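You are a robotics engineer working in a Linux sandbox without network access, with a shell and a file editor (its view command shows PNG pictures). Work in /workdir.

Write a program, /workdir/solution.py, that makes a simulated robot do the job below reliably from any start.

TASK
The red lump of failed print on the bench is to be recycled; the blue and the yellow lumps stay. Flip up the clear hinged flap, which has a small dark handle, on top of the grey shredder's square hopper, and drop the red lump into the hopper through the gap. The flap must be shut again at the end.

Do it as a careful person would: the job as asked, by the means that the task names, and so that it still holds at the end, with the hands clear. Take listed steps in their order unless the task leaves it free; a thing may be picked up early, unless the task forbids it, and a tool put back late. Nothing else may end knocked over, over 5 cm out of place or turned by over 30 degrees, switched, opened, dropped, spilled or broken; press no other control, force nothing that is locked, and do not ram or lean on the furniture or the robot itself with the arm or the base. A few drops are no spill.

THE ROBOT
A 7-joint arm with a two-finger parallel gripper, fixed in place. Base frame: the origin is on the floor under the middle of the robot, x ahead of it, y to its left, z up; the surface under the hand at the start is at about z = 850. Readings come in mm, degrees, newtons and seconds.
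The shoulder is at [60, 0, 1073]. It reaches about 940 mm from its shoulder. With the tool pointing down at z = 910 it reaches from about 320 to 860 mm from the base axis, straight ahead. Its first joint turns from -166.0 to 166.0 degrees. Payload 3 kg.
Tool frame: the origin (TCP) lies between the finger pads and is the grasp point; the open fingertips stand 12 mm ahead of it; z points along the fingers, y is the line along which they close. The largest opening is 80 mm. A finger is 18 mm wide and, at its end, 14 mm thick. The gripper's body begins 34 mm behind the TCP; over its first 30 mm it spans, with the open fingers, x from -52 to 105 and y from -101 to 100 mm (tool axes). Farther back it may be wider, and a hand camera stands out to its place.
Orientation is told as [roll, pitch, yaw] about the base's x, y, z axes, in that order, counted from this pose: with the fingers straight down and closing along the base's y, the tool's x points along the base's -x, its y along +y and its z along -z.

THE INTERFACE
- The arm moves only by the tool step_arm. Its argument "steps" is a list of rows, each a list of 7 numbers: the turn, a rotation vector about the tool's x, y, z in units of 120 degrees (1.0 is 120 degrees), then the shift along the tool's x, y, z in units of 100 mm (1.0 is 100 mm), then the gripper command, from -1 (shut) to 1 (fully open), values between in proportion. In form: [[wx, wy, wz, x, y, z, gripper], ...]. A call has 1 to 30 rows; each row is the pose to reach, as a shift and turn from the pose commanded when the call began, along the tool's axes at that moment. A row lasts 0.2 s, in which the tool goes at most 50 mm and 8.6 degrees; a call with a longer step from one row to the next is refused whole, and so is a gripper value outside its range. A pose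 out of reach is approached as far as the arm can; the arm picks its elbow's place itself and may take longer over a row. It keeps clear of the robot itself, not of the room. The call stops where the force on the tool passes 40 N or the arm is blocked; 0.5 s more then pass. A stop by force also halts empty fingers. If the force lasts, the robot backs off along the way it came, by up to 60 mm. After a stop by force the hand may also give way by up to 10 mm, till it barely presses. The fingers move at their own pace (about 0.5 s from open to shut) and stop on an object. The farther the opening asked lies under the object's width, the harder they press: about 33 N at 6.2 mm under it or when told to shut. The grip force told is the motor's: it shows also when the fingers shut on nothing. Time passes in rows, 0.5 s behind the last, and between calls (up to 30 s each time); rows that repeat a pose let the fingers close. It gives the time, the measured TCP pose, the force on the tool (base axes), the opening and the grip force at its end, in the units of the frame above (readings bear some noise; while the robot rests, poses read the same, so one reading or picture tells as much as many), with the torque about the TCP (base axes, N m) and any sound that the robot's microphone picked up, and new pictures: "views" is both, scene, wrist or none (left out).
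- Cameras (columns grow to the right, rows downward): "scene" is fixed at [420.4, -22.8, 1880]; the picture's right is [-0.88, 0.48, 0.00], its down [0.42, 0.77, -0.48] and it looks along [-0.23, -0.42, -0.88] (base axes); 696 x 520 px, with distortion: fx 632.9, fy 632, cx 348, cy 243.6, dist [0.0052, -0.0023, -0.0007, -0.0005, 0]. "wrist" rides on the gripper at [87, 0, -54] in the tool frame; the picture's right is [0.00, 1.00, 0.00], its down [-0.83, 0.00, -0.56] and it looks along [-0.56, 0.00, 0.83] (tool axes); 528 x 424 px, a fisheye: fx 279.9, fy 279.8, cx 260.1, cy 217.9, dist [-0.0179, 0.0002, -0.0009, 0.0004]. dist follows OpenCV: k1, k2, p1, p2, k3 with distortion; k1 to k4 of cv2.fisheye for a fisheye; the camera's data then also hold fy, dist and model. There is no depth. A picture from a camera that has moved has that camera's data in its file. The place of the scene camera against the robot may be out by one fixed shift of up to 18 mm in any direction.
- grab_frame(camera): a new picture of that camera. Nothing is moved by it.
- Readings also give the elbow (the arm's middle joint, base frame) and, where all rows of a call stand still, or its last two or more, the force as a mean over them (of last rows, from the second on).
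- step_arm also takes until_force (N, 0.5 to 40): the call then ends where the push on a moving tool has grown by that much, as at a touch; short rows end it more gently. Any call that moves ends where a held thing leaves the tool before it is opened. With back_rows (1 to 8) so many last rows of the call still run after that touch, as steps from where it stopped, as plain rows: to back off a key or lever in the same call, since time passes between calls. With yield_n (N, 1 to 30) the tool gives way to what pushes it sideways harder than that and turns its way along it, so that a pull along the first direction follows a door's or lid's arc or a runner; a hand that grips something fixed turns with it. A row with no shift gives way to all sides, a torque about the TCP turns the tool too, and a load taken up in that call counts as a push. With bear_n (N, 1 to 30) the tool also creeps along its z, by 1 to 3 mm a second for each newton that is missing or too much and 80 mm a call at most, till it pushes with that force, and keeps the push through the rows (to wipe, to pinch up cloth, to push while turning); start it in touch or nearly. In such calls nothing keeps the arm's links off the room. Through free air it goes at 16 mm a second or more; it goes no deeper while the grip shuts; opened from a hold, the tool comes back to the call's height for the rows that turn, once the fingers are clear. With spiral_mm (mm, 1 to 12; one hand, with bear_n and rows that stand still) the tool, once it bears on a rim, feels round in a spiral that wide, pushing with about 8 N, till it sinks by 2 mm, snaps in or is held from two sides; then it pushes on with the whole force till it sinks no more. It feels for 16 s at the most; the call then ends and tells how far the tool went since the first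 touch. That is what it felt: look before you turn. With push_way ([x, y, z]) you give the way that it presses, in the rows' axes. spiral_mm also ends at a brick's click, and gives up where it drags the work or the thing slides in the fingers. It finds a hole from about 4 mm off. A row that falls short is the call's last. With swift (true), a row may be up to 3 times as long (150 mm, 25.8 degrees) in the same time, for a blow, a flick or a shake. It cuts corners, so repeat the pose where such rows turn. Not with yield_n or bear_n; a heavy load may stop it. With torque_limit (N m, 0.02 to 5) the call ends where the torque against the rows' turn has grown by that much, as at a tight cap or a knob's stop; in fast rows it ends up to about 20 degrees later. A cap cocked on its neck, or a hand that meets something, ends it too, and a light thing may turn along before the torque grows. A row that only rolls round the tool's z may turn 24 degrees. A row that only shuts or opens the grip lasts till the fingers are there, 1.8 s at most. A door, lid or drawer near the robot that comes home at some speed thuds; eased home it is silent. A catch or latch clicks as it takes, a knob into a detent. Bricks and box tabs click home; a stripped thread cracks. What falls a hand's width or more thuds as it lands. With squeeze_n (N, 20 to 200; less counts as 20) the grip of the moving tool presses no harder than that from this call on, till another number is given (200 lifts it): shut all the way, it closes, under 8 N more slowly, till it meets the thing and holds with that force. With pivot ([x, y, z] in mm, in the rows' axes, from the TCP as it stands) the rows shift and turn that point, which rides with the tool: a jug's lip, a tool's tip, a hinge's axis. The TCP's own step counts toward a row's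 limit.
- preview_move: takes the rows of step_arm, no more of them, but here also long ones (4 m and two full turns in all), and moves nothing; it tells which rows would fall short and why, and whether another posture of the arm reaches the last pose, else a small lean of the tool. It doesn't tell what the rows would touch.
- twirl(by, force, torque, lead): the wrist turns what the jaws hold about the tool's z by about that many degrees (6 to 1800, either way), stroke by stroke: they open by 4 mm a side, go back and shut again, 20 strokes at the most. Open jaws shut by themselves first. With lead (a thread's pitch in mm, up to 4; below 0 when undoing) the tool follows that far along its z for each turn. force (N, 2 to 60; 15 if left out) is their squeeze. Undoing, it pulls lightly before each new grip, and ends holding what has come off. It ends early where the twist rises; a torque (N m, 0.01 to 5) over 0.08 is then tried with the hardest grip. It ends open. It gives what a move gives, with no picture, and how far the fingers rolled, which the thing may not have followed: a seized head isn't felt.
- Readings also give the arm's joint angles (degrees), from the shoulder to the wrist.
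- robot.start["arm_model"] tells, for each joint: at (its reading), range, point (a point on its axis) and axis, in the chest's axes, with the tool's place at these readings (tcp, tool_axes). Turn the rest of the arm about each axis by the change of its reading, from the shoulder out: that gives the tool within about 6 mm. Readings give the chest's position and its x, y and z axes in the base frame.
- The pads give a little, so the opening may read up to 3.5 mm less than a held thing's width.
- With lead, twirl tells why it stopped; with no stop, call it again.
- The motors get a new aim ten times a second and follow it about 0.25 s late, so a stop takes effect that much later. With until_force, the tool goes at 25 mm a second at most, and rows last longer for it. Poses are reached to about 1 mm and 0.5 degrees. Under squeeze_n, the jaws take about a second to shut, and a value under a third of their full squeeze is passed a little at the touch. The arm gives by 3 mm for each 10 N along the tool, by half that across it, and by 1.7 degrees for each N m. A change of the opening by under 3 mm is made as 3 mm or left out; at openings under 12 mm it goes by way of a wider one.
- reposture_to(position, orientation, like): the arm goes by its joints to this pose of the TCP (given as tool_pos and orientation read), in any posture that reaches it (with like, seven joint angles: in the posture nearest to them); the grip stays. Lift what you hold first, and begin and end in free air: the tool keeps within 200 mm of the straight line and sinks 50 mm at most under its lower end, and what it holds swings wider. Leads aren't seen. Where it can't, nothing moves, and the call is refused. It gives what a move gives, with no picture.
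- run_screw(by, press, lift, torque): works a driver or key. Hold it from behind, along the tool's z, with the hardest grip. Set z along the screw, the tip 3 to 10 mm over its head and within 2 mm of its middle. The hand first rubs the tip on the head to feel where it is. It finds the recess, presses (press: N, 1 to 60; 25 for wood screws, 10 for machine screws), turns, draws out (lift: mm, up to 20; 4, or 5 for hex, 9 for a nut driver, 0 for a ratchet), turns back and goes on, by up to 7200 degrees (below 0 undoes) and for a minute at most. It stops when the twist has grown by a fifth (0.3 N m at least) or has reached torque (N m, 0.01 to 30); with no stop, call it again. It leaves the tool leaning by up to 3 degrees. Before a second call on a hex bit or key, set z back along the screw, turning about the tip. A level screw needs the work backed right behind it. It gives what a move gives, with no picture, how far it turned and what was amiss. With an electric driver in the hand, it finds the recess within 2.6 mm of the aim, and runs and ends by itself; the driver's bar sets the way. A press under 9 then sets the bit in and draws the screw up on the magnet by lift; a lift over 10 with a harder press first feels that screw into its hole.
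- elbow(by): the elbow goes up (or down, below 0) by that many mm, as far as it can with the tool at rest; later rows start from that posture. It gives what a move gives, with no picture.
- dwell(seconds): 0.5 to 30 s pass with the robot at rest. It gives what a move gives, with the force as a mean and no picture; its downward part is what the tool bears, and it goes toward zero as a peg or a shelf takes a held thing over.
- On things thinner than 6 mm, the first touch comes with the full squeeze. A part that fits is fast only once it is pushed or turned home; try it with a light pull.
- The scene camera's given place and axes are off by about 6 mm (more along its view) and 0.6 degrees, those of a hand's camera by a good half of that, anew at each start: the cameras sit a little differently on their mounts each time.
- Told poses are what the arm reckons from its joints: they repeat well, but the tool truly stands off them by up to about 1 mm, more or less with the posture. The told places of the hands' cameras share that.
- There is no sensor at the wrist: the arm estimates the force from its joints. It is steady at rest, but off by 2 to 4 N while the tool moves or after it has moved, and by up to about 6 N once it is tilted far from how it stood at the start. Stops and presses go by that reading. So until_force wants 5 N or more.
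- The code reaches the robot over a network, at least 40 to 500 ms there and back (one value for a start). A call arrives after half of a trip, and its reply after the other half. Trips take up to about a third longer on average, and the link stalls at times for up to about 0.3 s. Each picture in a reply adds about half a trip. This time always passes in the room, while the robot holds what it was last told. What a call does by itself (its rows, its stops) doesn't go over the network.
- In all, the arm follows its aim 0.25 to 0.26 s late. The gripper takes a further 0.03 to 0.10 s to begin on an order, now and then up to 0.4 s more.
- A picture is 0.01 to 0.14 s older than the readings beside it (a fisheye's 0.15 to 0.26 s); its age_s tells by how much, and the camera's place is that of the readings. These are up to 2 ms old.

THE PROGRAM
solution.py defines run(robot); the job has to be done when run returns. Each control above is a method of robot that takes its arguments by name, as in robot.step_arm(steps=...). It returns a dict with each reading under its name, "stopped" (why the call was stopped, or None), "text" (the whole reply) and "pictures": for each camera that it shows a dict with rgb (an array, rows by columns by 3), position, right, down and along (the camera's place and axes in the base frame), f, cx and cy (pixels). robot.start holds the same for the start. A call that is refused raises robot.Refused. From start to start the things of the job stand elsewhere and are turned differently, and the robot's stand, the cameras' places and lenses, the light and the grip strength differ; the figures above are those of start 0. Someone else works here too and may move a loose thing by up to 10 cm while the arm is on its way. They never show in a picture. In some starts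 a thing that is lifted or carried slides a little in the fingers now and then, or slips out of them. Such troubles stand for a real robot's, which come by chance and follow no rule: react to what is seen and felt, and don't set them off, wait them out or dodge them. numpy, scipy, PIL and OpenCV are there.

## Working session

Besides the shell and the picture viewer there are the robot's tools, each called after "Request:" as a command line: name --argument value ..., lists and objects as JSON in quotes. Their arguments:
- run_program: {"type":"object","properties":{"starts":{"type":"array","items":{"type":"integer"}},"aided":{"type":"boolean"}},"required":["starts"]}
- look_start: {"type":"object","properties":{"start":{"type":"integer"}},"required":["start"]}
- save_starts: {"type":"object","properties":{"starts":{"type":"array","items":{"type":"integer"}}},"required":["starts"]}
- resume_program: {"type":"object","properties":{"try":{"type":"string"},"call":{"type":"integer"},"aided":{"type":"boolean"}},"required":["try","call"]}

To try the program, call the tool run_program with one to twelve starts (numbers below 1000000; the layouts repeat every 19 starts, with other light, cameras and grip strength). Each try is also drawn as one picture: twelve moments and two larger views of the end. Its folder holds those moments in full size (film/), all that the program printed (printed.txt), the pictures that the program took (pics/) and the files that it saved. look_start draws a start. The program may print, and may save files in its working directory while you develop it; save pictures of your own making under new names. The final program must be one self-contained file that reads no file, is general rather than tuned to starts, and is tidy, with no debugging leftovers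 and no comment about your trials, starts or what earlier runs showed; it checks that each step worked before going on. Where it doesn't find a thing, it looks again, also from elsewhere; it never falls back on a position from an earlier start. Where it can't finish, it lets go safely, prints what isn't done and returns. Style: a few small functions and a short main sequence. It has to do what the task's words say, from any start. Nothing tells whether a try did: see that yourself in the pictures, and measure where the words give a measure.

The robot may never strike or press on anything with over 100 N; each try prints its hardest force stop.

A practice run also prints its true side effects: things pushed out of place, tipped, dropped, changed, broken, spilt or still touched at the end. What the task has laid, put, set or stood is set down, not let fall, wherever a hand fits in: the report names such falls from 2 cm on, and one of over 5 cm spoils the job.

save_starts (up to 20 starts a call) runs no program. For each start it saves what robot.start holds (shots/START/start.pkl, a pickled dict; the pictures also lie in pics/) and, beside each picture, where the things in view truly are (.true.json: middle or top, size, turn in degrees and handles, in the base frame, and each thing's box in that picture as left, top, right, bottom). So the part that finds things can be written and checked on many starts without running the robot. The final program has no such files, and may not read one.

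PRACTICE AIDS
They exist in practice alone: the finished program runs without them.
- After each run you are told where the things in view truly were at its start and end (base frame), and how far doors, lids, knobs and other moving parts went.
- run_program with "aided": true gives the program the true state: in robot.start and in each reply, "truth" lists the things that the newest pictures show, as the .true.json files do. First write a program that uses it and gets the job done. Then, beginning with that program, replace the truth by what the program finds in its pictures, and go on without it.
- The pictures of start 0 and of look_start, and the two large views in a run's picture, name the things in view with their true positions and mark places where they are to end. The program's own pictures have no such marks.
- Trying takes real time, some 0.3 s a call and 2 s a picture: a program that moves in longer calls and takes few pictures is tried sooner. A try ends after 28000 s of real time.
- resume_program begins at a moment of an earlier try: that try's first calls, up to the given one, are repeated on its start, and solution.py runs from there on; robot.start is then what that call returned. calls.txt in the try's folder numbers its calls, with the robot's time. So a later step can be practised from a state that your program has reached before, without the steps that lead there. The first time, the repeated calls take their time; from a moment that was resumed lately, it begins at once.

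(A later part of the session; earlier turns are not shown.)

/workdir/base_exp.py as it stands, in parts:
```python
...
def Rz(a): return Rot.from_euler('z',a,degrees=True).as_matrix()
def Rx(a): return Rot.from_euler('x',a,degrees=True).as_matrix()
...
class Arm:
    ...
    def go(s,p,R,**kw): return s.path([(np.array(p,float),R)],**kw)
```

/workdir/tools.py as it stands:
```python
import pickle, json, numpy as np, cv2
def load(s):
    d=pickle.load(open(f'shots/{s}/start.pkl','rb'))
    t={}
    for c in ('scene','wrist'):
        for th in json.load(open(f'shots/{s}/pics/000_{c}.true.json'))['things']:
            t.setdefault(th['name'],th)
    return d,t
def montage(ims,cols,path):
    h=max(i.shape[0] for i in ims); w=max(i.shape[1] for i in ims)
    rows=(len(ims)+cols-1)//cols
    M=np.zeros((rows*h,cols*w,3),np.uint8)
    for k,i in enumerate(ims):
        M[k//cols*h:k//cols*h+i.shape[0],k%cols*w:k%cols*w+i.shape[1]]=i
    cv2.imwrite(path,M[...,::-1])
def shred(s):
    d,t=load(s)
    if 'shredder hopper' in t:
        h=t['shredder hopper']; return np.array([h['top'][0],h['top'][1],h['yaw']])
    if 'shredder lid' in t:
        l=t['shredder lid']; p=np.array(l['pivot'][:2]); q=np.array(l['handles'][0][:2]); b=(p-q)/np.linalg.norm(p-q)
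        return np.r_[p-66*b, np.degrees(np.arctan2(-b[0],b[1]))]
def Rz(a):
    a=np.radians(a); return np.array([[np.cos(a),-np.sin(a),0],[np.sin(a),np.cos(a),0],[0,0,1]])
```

Request:
run_program --starts '[15]' --aided true

```text
start 15: the program ran to its end; ended at 36 s after 15 calls; force stops 0; side effects: none; picture: runs/004_start15/film.png
truly, at the start (base frame, mm): failed print middle [444.0, -48.0, 863.0], turned 115.0 degrees; shredder hopper top [530.0, -106.0, 1015.0], turned -135.0 degrees; shredder lid middle [527.0, -103.0, 1101.0], turned to -0.0 degrees (shut 0.0, open 100.0); failed print middle [675.0, -312.0, 1463.0], turned -134.0 degrees; front shredder rotor middle [512.0, -88.0, 995.0], turned to 0.0 degrees (shut 0.0, open 360.0); rear shredder rotor middle [549.0, -124.0, 995.0], turned to 0.0 degrees (shut 0.0, open 360.0); plastic shredder power switch middle [556.0, 41.0, 975.0], turned to 7.0 degrees (shut -7.0, open 7.0); flake cup middle [530.0, -106.0, 891.0], turned -135.0 degrees
truly, at the end (base frame, mm): failed print middle [444.0, -48.0, 863.0], turned 115.0 degrees; shredder hopper top [530.0, -106.0, 1015.0], turned -135.0 degrees; shredder lid middle [527.0, -103.0, 1101.0], turned to -0.0 degrees (shut 0.0, open 100.0); plastic shredder run button middle [593.0, 74.0, 980.0], slid to -0.0 (shut 0.0, open 3.0); plastic shredder power switch middle [556.0, 41.0, 975.0], turned to 7.0 degrees (shut -7.0, open 7.0); front shredder rotor middle [512.0, -88.0, 995.0], turned to 0.0 degrees (shut 0.0, open 360.0); rear shredder rotor middle [549.0, -124.0, 995.0], turned to 0.0 degrees (shut 0.0, open 360.0)
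truly, parts that move: shredder lid turns from 0 (shut) to 100 (open) degrees: -0 at the start, -0 to -0 on the way, -0 at the end; front shredder rotor turns from 0 (shut) to 360 (open) degrees: 0 at the start, 0 to 0 on the way, 0 at the end; rear shredder rotor turns from 0 (shut) to 360 (open) degrees: 0 at the start, 0 to 0 on the way, 0 at the end; plastic shredder power switch turns from -7 (shut) to 7 (open) degrees: 7 at the start, 7 to 7 on the way, 7 at the end; plastic shredder run button slides from 0 (shut) to 3 (open) mm: -0 at the start, -0 to -0 on the way, -0 at the end
6, -129.3]
elbow: [17.1, -162.2, 1353.1]
chest position: [-0.1, 0.0, 1073.0]
chest axes: [[1.0, 0.0, 0.0], [0.0, 1.0, 0.0], [0.0, 0.0, 1.0]]
13.9 [468.0, 128.9, 1323.4] [-29.6, 0.0, 157.7] err [ 0.2 -0.1 -0.2] F [-3.5, -0.2, -1.1] T [0.07, -0.27, -0.1] gap 39.9 0.1 None [-0.0] [59.3, -42.1, -33.8, 120.4, -3.8, 72.6, -129.2]
-135 t: 16.1
tool_pos: [468.0, 129.3, 1323.7]
orientation: [-21.9, 20.5, -160.9]
ft_force: [-1.9, 0.4, -0.2]
torque: [-0.07, -0.25, 0.08]
finger_gap: 39.9
grasp_force: 0.0
joint angles: [70.6, -47.9, -39.1, 120.0, -12.9, 74.0, -167.0]
elbow: [45.8, -197.9, 1332.1]
chest position: [-0.1, 0.0, 1073.0]
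chest axes: [[1.0, 0.0, 0.0], [0.0, 1.0, 0.0], [0.0, 0.0, 1.0]]
17.6 [467.5, 128.4, 1323.8] [-21.9, 20.4, -161.6] err [-0.3 -0.6  0.2] F [-2.2, 0.3, -0.1] T [-0.09, -0.25, 0.06] gap 39.9 0.0 None [-0.0] [70.2, -48.0, -38.9, 120.2, -13.0, 73.8, -166.5]
-180 t: 25.0
tool_pos: [468.1, 129.4, 1323.9]
orientation: [0.3, 29.4, -111.8]
ft_force: [-3.8, -0.4, -0.8]
torque: [-0.14, -0.23, 0.04]
finger_gap: 39.9
grasp_force: 0.1
joint angles: [-62.8, -48.4, 37.7, 114.7, 58.8, 105.7, 92.5]
elbow: [17.0, 194.9, 1332.1]
chest position: [-0.1, 0.0, 1073.0]
chest axes: [[1.0, 0.0, 0.0], [0.0, 1.0, 0.0], [0.0, 0.0, 1.0]]
26.4 [467.7, 128.8, 1323.3] [-0.2, 29.9, -112.6] err [-0.1 -0.2 -0.3] F [-3.6, -0.2, -0.6] T [-0.09, -0.25, 0.02] gap 39.9 0.1 None [-0.0] [-62.7, -48.3, 37.5, 115.0, 59.1, 105.7, 92.9]
90 t: 29.6
tool_pos: [467.7, 129.3, 1323.3]
orientation: [29.5, 0.0, -22.2]
ft_force: [-2.2, 0.1, -0.3]
torque: [-0.23, -0.16, -0.03]
finger_gap: 39.9
grasp_force: 0.0
joint angles: [-36.4, -37.3, 27.1, 116.8, 45.2, 91.2, 12.1]
elbow: [-24.9, 109.1, 1369.1]
chest position: [-0.1, 0.0, 1073.0]
chest axes: [[1.0, 0.0, 0.0], [0.0, 1.0, 0.0], [0.0, 0.0, 1.0]]
31.1 [467.8, 128.4, 1323.9] [29.5, 0.0, -22.3] err [-0.  -0.6  0.3] F [-2.4, 1.1, -1.6] T [-0.2, -0.21, -0.13] gap 39.9 0.0 None [-0.0] [-36.4, -37.2, 27.0, 116.7, 45.1, 91.3, 12.1]
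45 t: 33.6
tool_pos: [468.1, 128.6, 1323.5]
orientation: [21.9, -20.4, 18.8]
ft_force: [-4.3, -0.1, -1.6]
torque: [0.12, -0.56, 0.0]
finger_gap: 39.9
grasp_force: 0.1
joint angles: [5.3, -31.5, 0.8, 119.0, 26.8, 78.8, -18.8]
elbow: [-34.0, -7.9, 1385.9]
chest position: [-0.1, 0.0, 1073.0]
chest axes: [[1.0, 0.0, 0.0], [0.0, 1.0, 0.0], [0.0, 0.0, 1.0]]
35.2 [467.8, 128.9, 1323.3] [21.9, -20.3, 18.8] err [-0.  -0.1 -0.3] F [-3.9, -0.2, -1.7] T [0.14, -0.51, 0.0] gap 39.9 0.1 None [-0.0] [5.3, -31.5, 0.8, 119.0, 26.8, 78.8, -18.8]
```

```bash
cd /workdir; cat >> tools.py <<'E'
from scipy.spatial.transform import Rotation as Rot
R0=np.diag([-1.,1,-1])
def rot(o): return Rot.from_euler('xyz',o,degrees=True).as_matrix()@R0
def proj(c,P):
    P=np.asarray(P,float); d=P-np.array(c['position'])
    x,y,z=d@np.array(c['right']),d@np.array(c['down']),d@np.array(c['along'])
    k=c['dist']
    if c['model']=='fisheye':
        r=np.hypot(x,y)+1e-9; t=np.arctan2(r,z); s=t*(1+k[0]*t**2+k[1]*t**4+k[2]*t**6+k[3]*t**8)/r
        u,v=x*s,y*s
    else:
        x,y=x/z,y/z; r2=x*x+y*y; s=1+k[0]*r2+k[1]*r2**2+k[4]*r2**3
        u=x*s+2*k[2]*x*y+k[3]*(r2+2*x*x); v=y*s+k[2]*(r2+2*y*y)+2*k[3]*x*y
    return np.stack([c['cx']+c['f']*u,c['cy']+c['fy']*v],-1)
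def plane(c,o,ex,ey,xr,yr,s=3,grid=20,gamma=0.7):
    xs=np.arange(xr[0],xr[1],1/s); ys=np.arange(yr[0],yr[1],1/s)
    P=np.array(o)+xs[None,:,None]*np.array(ex)+ys[:,None,None]*np.array(ey)
    uv=proj(c,P).astype(np.float32)
    im=cv2.remap(c['rgb'],uv[...,0],uv[...,1],cv2.INTER_CUBIC)
    im=(255*(im/255.)**gamma).astype(np.uint8)
    if grid:
        ov=im.copy()
        for x in range(int(np.ceil(xr[0]/grid))*grid,xr[1],grid):
            u=int((x-xr[0])*s); cv2.line(ov,(u,0),(u,im.shape[0]),(0,255,255),1); cv2.putText(im,str(x),(u+2,12),0,.4,(255,255,0),1)
        for y in range(int(np.ceil(yr[0]/grid))*grid,yr[1],grid):
            v=int((y-yr[0])*s); cv2.line(ov,(0,v),(im.shape[1],v),(0,255,255),1); cv2.putText(im,str(y),(2,v-2),0,.4,(255,255,0),1)
        im=cv2.addWeighted(im,.75,ov,.25,0)
    return im
E
python3 -c "
from tools import *
log=pickle.load(open('runs/004_start15/log.pkl','rb'))
L=[]
for r in log[1:]:
    c=r['pictures']['scene']; R=rot(r['orientation']); p=np.array(r['tool_pos'])
    d=p-c['position']; ex=np.cross(R[:,2],d); ex/=np.linalg.norm(ex)
    print(R.T@ex)
    L.append(plane(c,p,ex,R[:,2],(-130,130),(-220,30),s=2.6))
montage([L[i] for i in (0,2,4,5,1,6)],3,'pics/zoom.png')
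"
```

```text
[6.98689123e-04 9.99999756e-01 2.24678011e-17]
[-7.11990503e-01  7.02189094e-01  2.35696082e-17]
[-9.99998974e-01  1.43265915e-03  5.35103495e-17]
[-7.10980418e-01 -7.03211807e-01 -2.46960576e-17]
[-5.58783102e-03 -9.99984388e-01  2.17608058e-18]
[ 9.99998960e-01 -1.44232335e-03  2.76703707e-17]
[7.07775971e-01 7.06436958e-01 3.78770709e-18]
```

View /workdir/pics/zoom.png

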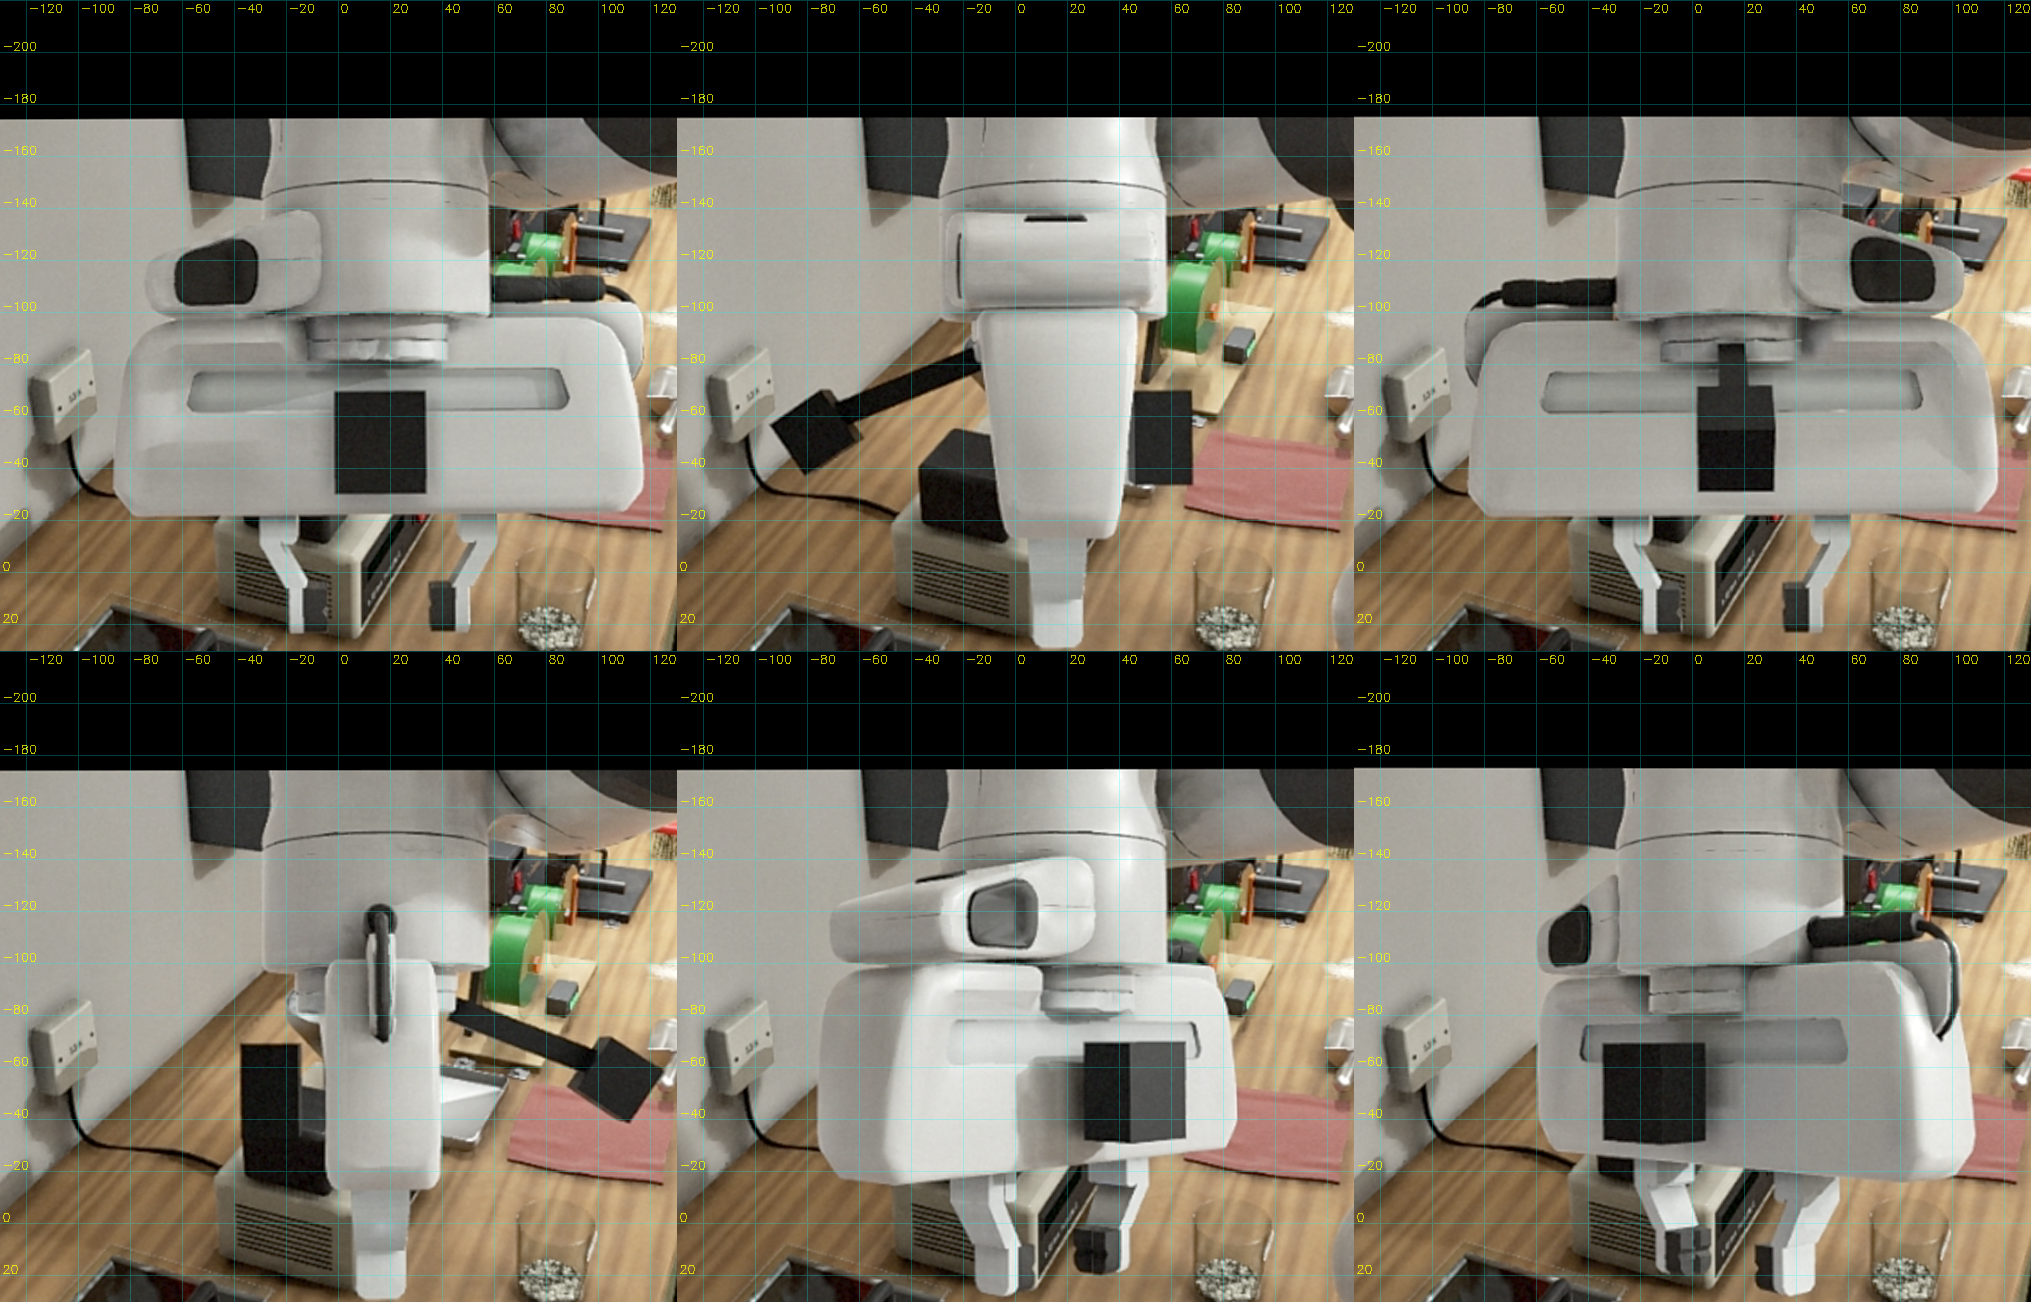

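```bash
cd /workdir; cat base_exp.py > solution.py; cat >> solution.py <<'E'
def run(robot):
    a=Arm(robot)
    h=[t for t in robot.start['truth'] if t['name']=='shredder hopper'][0]
    S=Rz(h['yaw']); o=np.array([*h['top'][:2],0.])
    W=lambda x,y,z:o+S@np.array([x,y,z],float)
    def F(yaw=0,lam=0): return S@Rz(yaw)@Rx(-lam)@Rz(90)@R0
    a.go(W(0,-150,1330),F(),views='wrist')
    a.go(W(0,-100,1330),F(0,-40),views='wrist')
    a.go(W(0,-130,1200),F(),views='wrist')
    a.go(W(-120,-170,1150),F(),views='wrist')
    a.go(W(-150,-60,1230),F(0,25),views='wrist')
    a.go(W(0,-60,1230),F(0,25),views='wrist')
    a.go(W(-60,-200,1150),F(),views='wrist')
    a.go(W(-60,-200,1000),F(),views='wrist')
    a.go(W(-60,-190,960),F(0,-10),views='wrist')
    a.go(W(-60,-200,1150),F(),views='wrist')
    a.go(W(200,-100,1200),F(45),views='wrist')
    a.go(W(230,0,1100),F(90),views='wrist')
    a.go(W(200,-100,1200),F(45),views='wrist')
    a.go(W(-150,-200,1200),F(-45),views='wrist')
    a.go(W(-280,-130,1150),F(-60),views='wrist')
    a.go(W(-100,-200,1200),F(0),views='wrist')
    a.go(W(100,-170,1100),F(0),views='wrist')
    a.go(W(92,-190,1020),F(0),views='wrist')
    pickle.dump(a.log,open('log.pkl','wb'))
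E
```

```text
(no output)
```

Request:
run_program --starts '[2]' --aided true

```text
start 2: the program ran to its end; ended at 37 s after 18 calls; force stops 0; side effects: none; picture: runs/005_start2/film.png
truly, at the start (base frame, mm): failed print middle [243.0, 208.0, 863.0], turned 106.0 degrees; shredder hopper top [450.0, 300.0, 1015.0], turned -90.0 degrees; shredder lid middle [446.0, 300.0, 1101.0], turned to -0.0 degrees (shut 0.0, open 100.0); front shredder rotor middle [424.0, 300.0, 995.0], turned to 0.0 degrees (shut 0.0, open 360.0); rear shredder rotor middle [476.0, 300.0, 995.0], turned to 0.0 degrees (shut 0.0, open 360.0)
truly, at the end (base frame, mm): failed print middle [243.0, 208.0, 863.0], turned 106.0 degrees; shredder hopper top [450.0, 300.0, 1015.0], turned -90.0 degrees; flake jar middle [290.0, 110.0, 893.0], turned -90.0 degrees; front shredder rotor middle [424.0, 300.0, 995.0], turned to 0.0 degrees (shut 0.0, open 360.0); failed print middle [300.0, 308.0, 863.0], turned 50.0 degrees; failed print middle [240.0, 358.0, 863.0], turned 100.0 degrees; shredder lid middle [446.0, 300.0, 1101.0], turned to -0.0 degrees (shut 0.0, open 100.0); filament offcut middle [399.0, 152.0, 851.0], turned 30.0 degrees; rear shredder rotor middle [476.0, 300.0, 995.0], turned to 0.0 degrees (shut 0.0, open 360.0); plastic shredder power switch middle [365.0, 422.0, 975.0], turned to 7.0 degrees (shut -7.0, open 7.0); flake cup middle [450.0, 300.0, 891.0], turned -90.0 degrees; plastic shredder run button middle [367.0, 472.0, 980.0], slid to -0.0 (shut 0.0, open 3.0); pellet cup middle [280.0, -130.0, 890.0], turned -90.0 degrees
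truly, parts that move: shredder lid turns from 0 (shut) to 100 (open) degrees: -0 at the start, -0 to -0 on the way, -0 at the end; front shredder rotor turns from 0 (shut) to 360 (open) degrees: 0 at the start, 0 to 0 on the way, 0 at the end; rear shredder rotor turns from 0 (shut) to 360 (open) degrees: 0 at the start, 0 to 0 on the way, 0 at the end; plastic shredder power switch turns from -7 (shut) to 7 (open) degrees: 7 at the start, 7 to 7 on the way, 7 at the end; plastic shredder run button slides from 0 (shut) to 3 (open) mm: -0 at the start, -0 to -0 on the way, -0 at the end; filament extruder heater switch turns from -7 (shut) to 7 (open) degrees: -7 at the start, -7 to -7 on the way, -7 at the end; filament extruder auger switch turns from -7 (shut) to 7 (open) degrees: -7 at the start, -7 to -7 on the way, -7 at the end
4, 50.8]
9.7 [390.4, 450.1, 1230.3] [-0.2, 25.0, 0.0] err [0.4 0.1 0.3] F [0.5, 0.9, 0.1] T [0.18, -0.05, 0.19] gap 80.2 0.1 None [-0.0] [13.8, 14.4, 39.0, 79.5, 11.0, 104.5, 54.3]
11.3 [390.2, 299.1, 1229.7] [0.1, 25.0, 0.1] err [ 0.2 -0.9 -0.3] F [-0.3, 0.0, -0.3] T [0.06, 0.12, 0.07] gap 80.2 0.1 None [-0.0] [2.4, -8.5, 29.8, 101.9, 17.7, 106.8, 33.0]
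13.2 [249.6, 360.1, 1150.2] [0.1, 0.1, -0.2] err [-0.4  0.1  0.2] F [-0.3, -0.1, -1.1] T [0.12, -0.19, 0.09] gap 80.2 0.0 None [-0.0] [10.6, -38.5, 41.2, 133.3, 24.9, 78.7, 40.0]
14.9 [249.7, 359.8, 1000.2] [0.1, 0.4, -0.1] err [-0.3 -0.2  0.2] F [-1.1, -0.1, -0.5] T [0.09, -0.28, 0.09] gap 80.2 0.1 None [-0.0] [8.9, -30.3, 52.8, 148.6, 29.9, 54.8, 39.4]
16.3 [259.5, 360.5, 960.2] [0.0, -9.9, -0.2] err [-0.5  0.5  0.2] F [-2.1, -0.4, -0.4] T [0.09, -0.42, 0.17] gap 80.2 0.1 None [-0.0] [4.9, -29.3, 62.6, 153.8, 27.0, 39.3, 44.4]
18.2 [249.7, 360.3, 1150.4] [-0.1, -0.1, 0.1] err [-0.3  0.3  0.4] F [-0.5, 0.6, -1.3] T [0.06, -0.12, 0.07] gap 80.2 0.0 None [-0.0] [11.2, -38.2, 40.9, 133.3, 24.3, 78.5, 40.2]
20.6 [349.8, 100.2, 1199.8] [0.4, 0.0, 45.2] err [-0.2  0.2 -0.2] F [-0.6, -0.2, -0.3] T [0.12, -0.09, 0.12] gap 80.2 0.2 None [-0.0] [15.6, -46.0, 2.2, 140.0, 1.9, 86.1, -28.2]
22.9 [449.8, 70.4, 1099.5] [-0.1, -0.2, 90.3] err [-0.2  0.4 -0.5] F [-0.2, -0.2, -2.5] T [0.15, -0.1, 0.18] gap 80.2 0.1 None [-0.0] [24.0, -28.7, -12.4, 142.5, -6.3, 65.7, -74.6]
25.3 [349.9, 100.4, 1199.6] [0.2, -0.2, 45.0] err [-0.1  0.4 -0.4] F [-0.4, 1.0, -1.2] T [0.01, -0.14, 0.11] gap 80.2 0.1 None [-0.0] [15.6, -46.1, 2.3, 140.1, 1.9, 85.9, -28.0]
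28.9 [249.6, 450.2, 1200.4] [0.1, 0.0, -45.1] err [-0.4  0.2  0.4] F [-0.2, -0.2, 0.6] T [0.14, -0.2, 0.11] gap 80.2 0.0 None [-0.0] [-6.7, -31.5, 58.6, 112.9, 26.5, 85.3, 90.6]
30.6 [319.1, 580.2, 1151.4] [-0.2, 0.1, -59.9] err [-0.9  0.2  1.4] F [-1.4, 0.7, -2.8] T [0.1, -0.24, 0.11] gap 80.2 0.1 None [-0.0] [-57.7, -32.2, 105.9, 87.3, 31.2, 84.1, 107.1]
33.3 [249.4, 400.1, 1199.8] [0.1, 0.2, 0.4] err [-0.6  0.1 -0.2] F [0.3, 0.6, -0.8] T [-0.03, -0.06, 0.11] gap 80.2 0.0 None [-0.0] [6.9, -33.0, 44.9, 121.0, 22.9, 84.3, 43.9]
35.4 [279.9, 200.3, 1099.9] [0.3, 0.2, 0.0] err [-0.1  0.3 -0.1] F [-1.0, -0.1, -0.7] T [-0.03, -0.18, 0.21] gap 80.2 0.2 None [-0.0] [11.4, -53.7, 25.2, 155.1, 21.1, 76.8, 21.8]
36.9 [260.1, 208.3, 1019.4] [0.1, 0.2, 0.0] err [ 0.1  0.3 -0.6] F [-0.8, -0.3, -0.8] T [0.11, -0.16, 0.16] gap 80.2 0.1 None [-0.0] [15.6, -52.6, 31.3, 165.6, 27.1, 65.4, 23.8]
```

```bash
cd /workdir; python3 -c "
from tools import *
log=pickle.load(open('runs/005_start2/log.pkl','rb'))
L=[]
for k,r in enumerate(log):
    i=r['pictures']['wrist']['rgb']; i=(255*(i/255.)**0.7).astype(np.uint8); cv2.putText(i,str(k),(10,30),0,1,(0,255,0),2)
    L.append(i)
montage([L[i] for i in (0,1,2,3,4,5,6,7,8,10,11,13,14,15,16,17)],4,'pics/zoom.png')
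seen={}
for r in log:
    for t in r['truth']:
        key=(t['name'],tuple(t.get('centre',t.get('top'))))
        seen[key]=t
for k,t in seen.items():
    p=Rz(-90).T@(np.array(k[1])-[450,300,0]); print(k[0],p.round(),t.get('size'),t.get('foot_top_z'))
"
```

```text
failed print [  92. -207.  863.] [36.0, 31.0, 27.0] [850.0, 877.0]
shredder hopper [   0.    0. 1015.] [120.0, 100.0] None
shredder lid [  -0.   -4. 1101.] None None
front shredder rotor [ -0. -26. 995.] None None
rear shredder rotor [  0.  26. 995.] None None
plastic shredder power switch [-122.  -85.  975.] None None
plastic shredder run button [-172.  -83.  980.] None None
test cube [  -7.  247. 1462.] [25.0, 25.0, 25.0] [1450.0, 1475.0]
failed print [  44.  248. 1463.] [36.0, 31.0, 27.0] [1450.0, 1477.0]
toy boat [-113.  261. 1477.] [66.0, 30.0, 55.0] [1450.0, 1505.0]
test cube [ 170.  249. 1462.] [25.0, 25.0, 25.0] [1450.0, 1475.0]
failed print [  -8. -150.  863.] [36.0, 31.0, 27.0] [850.0, 877.0]
flake cup [  0.   0. 891.] [92.0, 88.0, 70.0] [856.0, 926.0]
failed print [ -58. -210.  863.] [36.0, 31.0, 27.0] [850.0, 877.0]
flake jar [ 190. -160.  893.] [80.0, 76.0, 85.0] [850.0, 935.0]
filament offcut [148. -51. 851.] [73.0, 12.0, 3.0] [850.0, 853.0]
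pellet cup [ 430. -170.  890.] [72.0, 68.0, 80.0] [850.0, 930.0]
filament extruder heater switch [510. -11. 905.] None None
filament extruder auger switch [555. -11. 905.] None None
```

View /workdir/pics/zoom.png

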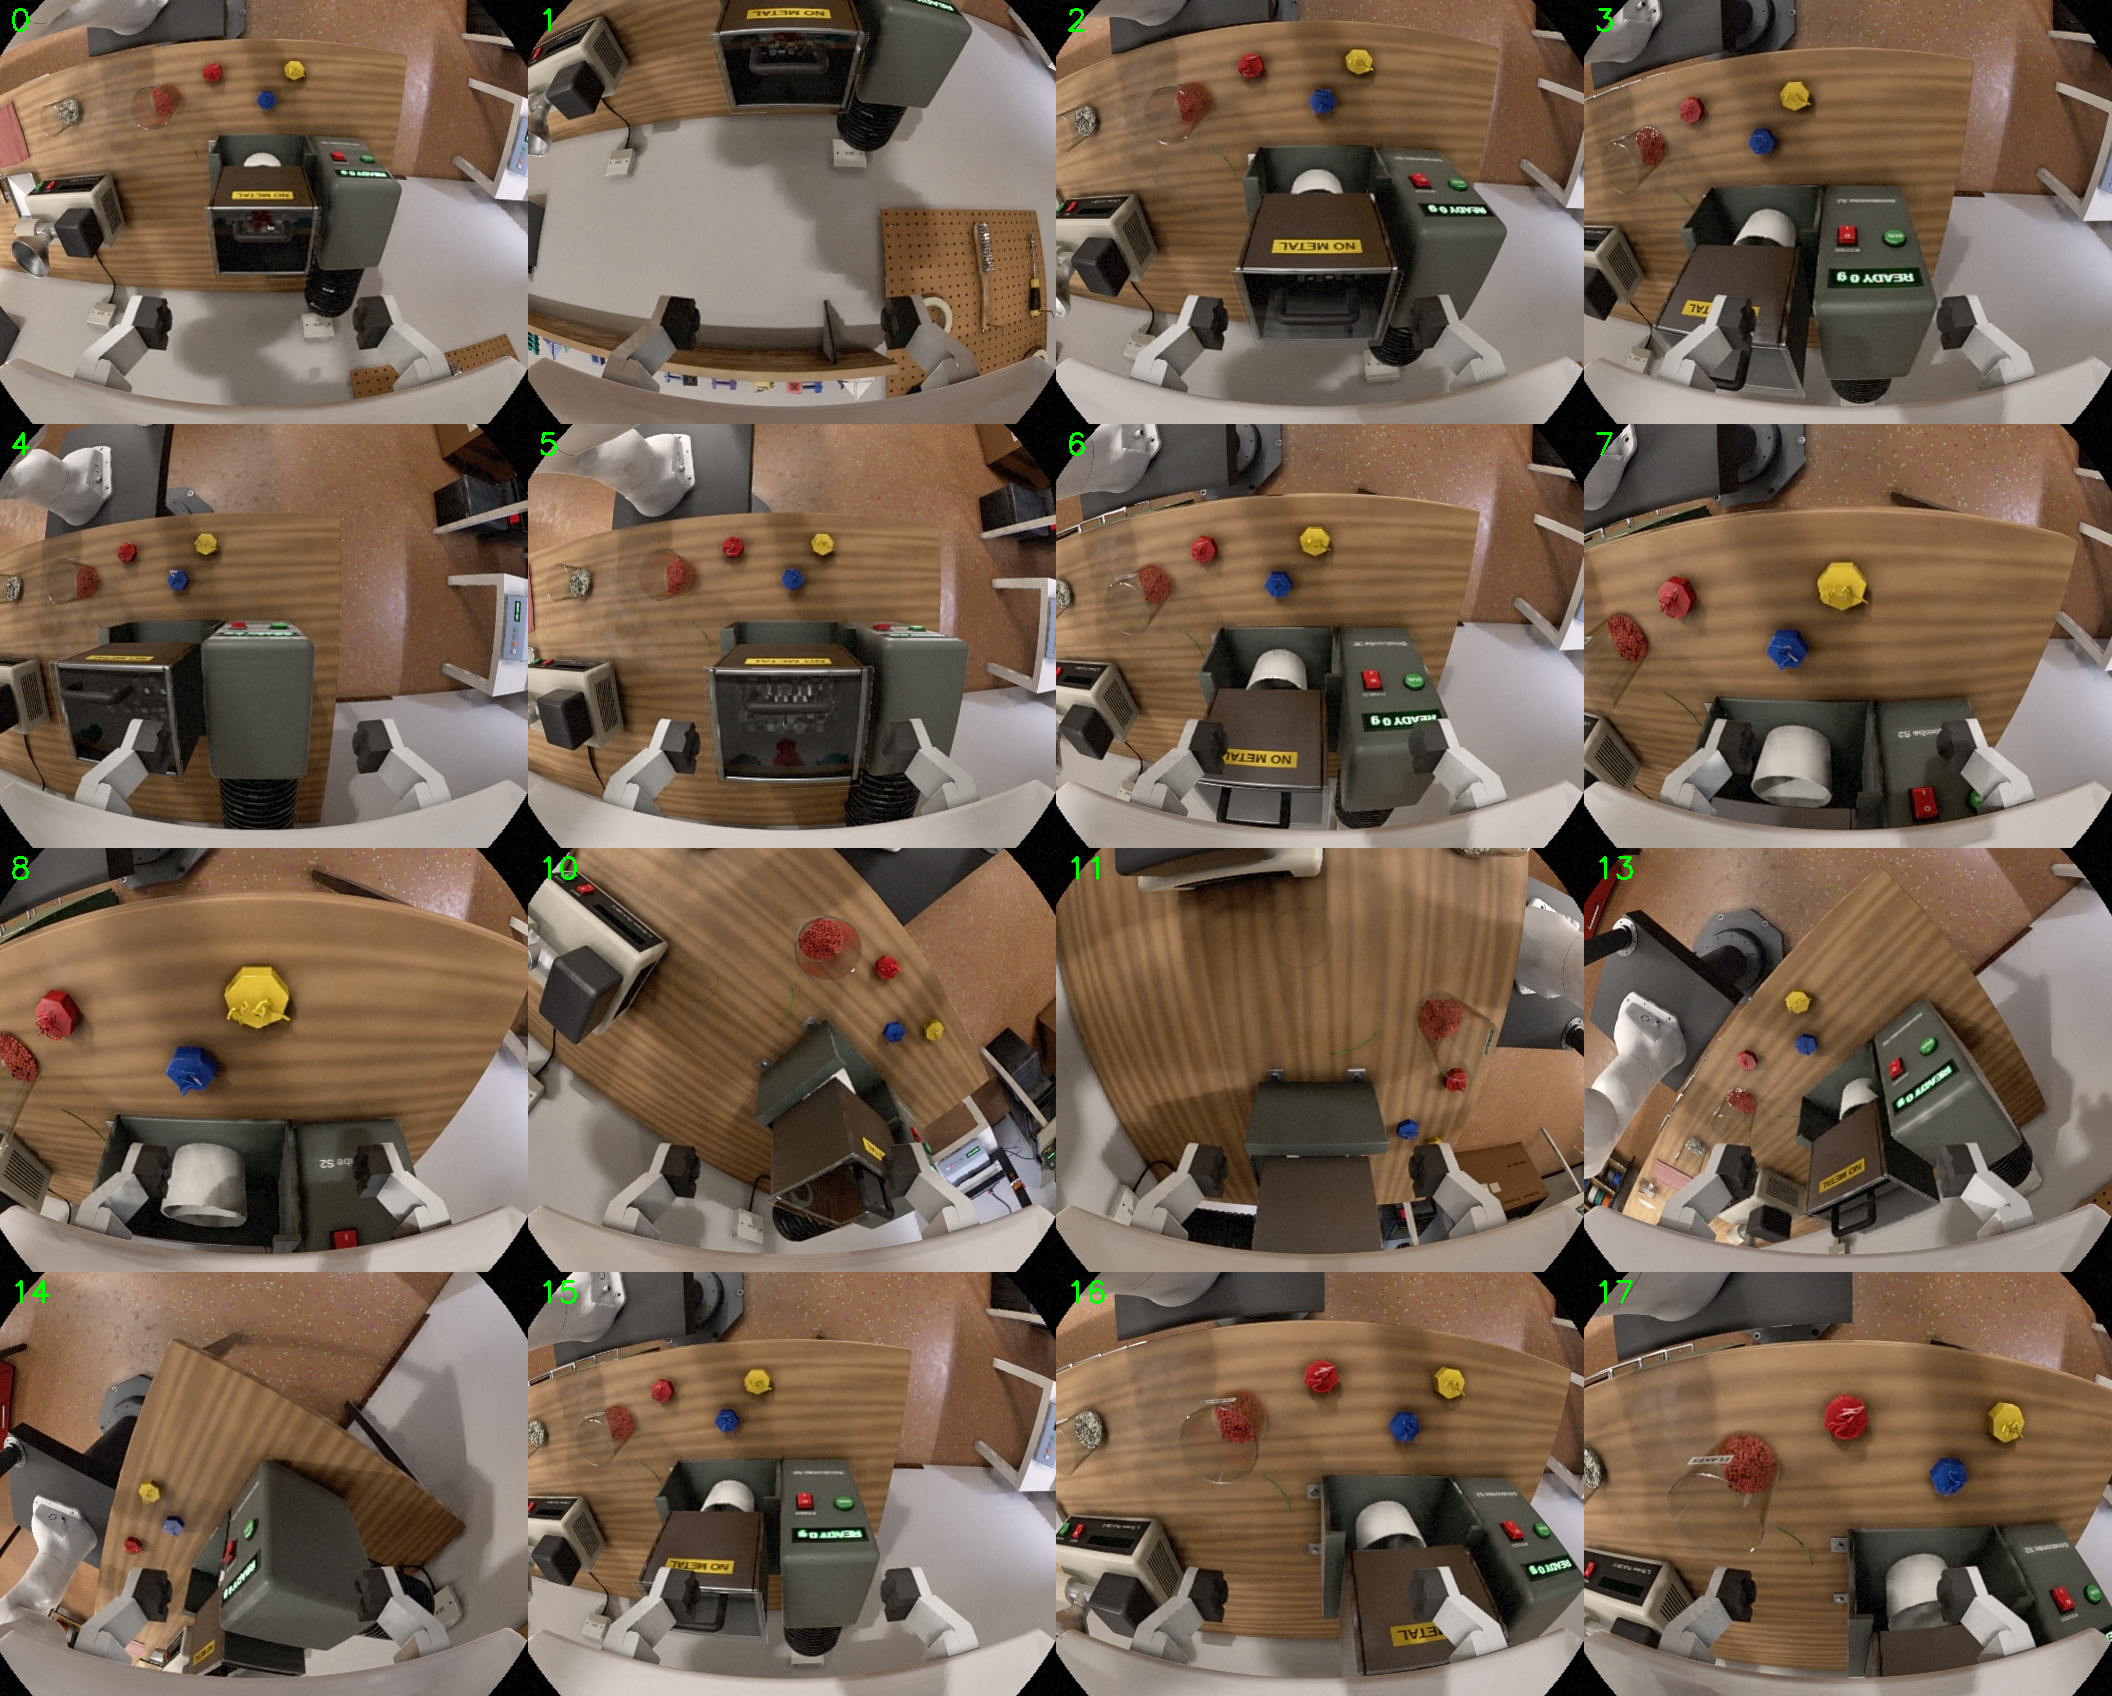

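```bash
cd /workdir; cat >> tools.py <<'E'
def inframe(c,S):
    c=dict(c); R=Rz(S[2]).T
    c['position']=R@(np.array(c['position'])-[S[0],S[1],0])
    for k in('right','down','along'): c[k]=R@np.array(c[k])
    return c
E
python3 -c "
from tools import *
log=pickle.load(open('runs/005_start2/log.pkl','rb'))
C=[inframe(r['pictures']['wrist'],(450,300,-90)) for r in log]
X,Y,Z=np.eye(3)
L=[plane(C[5],[0,0,1100],X,-Y,(-110,110),(-90,110),s=3),plane(C[0],[0,0,1100],X,-Y,(-110,110),(-90,110),s=3),plane(C[4],[0,0,1100],X,-Y,(-110,110),(-90,110),s=3),
plane(C[2],[0,-56,0],X,-Z,(-110,110),(-1150,-950),s=3),plane(C[15],[0,-56,0],X,-Z,(-110,110),(-1150,-950),s=3),plane(C[3],[0,-56,0],X,-Z,(-110,110),(-1150,-950),s=3),
plane(C[3],[0,-80,0],X,-Z,(-240,-20),(-1070,-840),s=3),plane(C[15],[0,-80,0],X,-Z,(-240,-20),(-1070,-840),s=3),plane(C[6],[0,-80,0],X,-Z,(-110,110),(-1070,-840),s=3)]
montage(L,3,'pics/zoom.png')
L=[plane(C[0],[0,0,850],X,-Y,(-340,500),(-350,320),s=1.2,grid=50),plane(C[4],[0,0,850],X,-Y,(-340,500),(-350,320),s=1.2,grid=50),plane(C[4],[0,0,1050],X,-Y,(-260,0),(-200,120),s=2.5,grid=20),plane(C[11],[90,0,0],Y,-Z,(-150,250),(-1150,-830),s=2.5,grid=20)]
montage(L,2,'pics/zoom2.png')
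"
```

```text
(no output)
```

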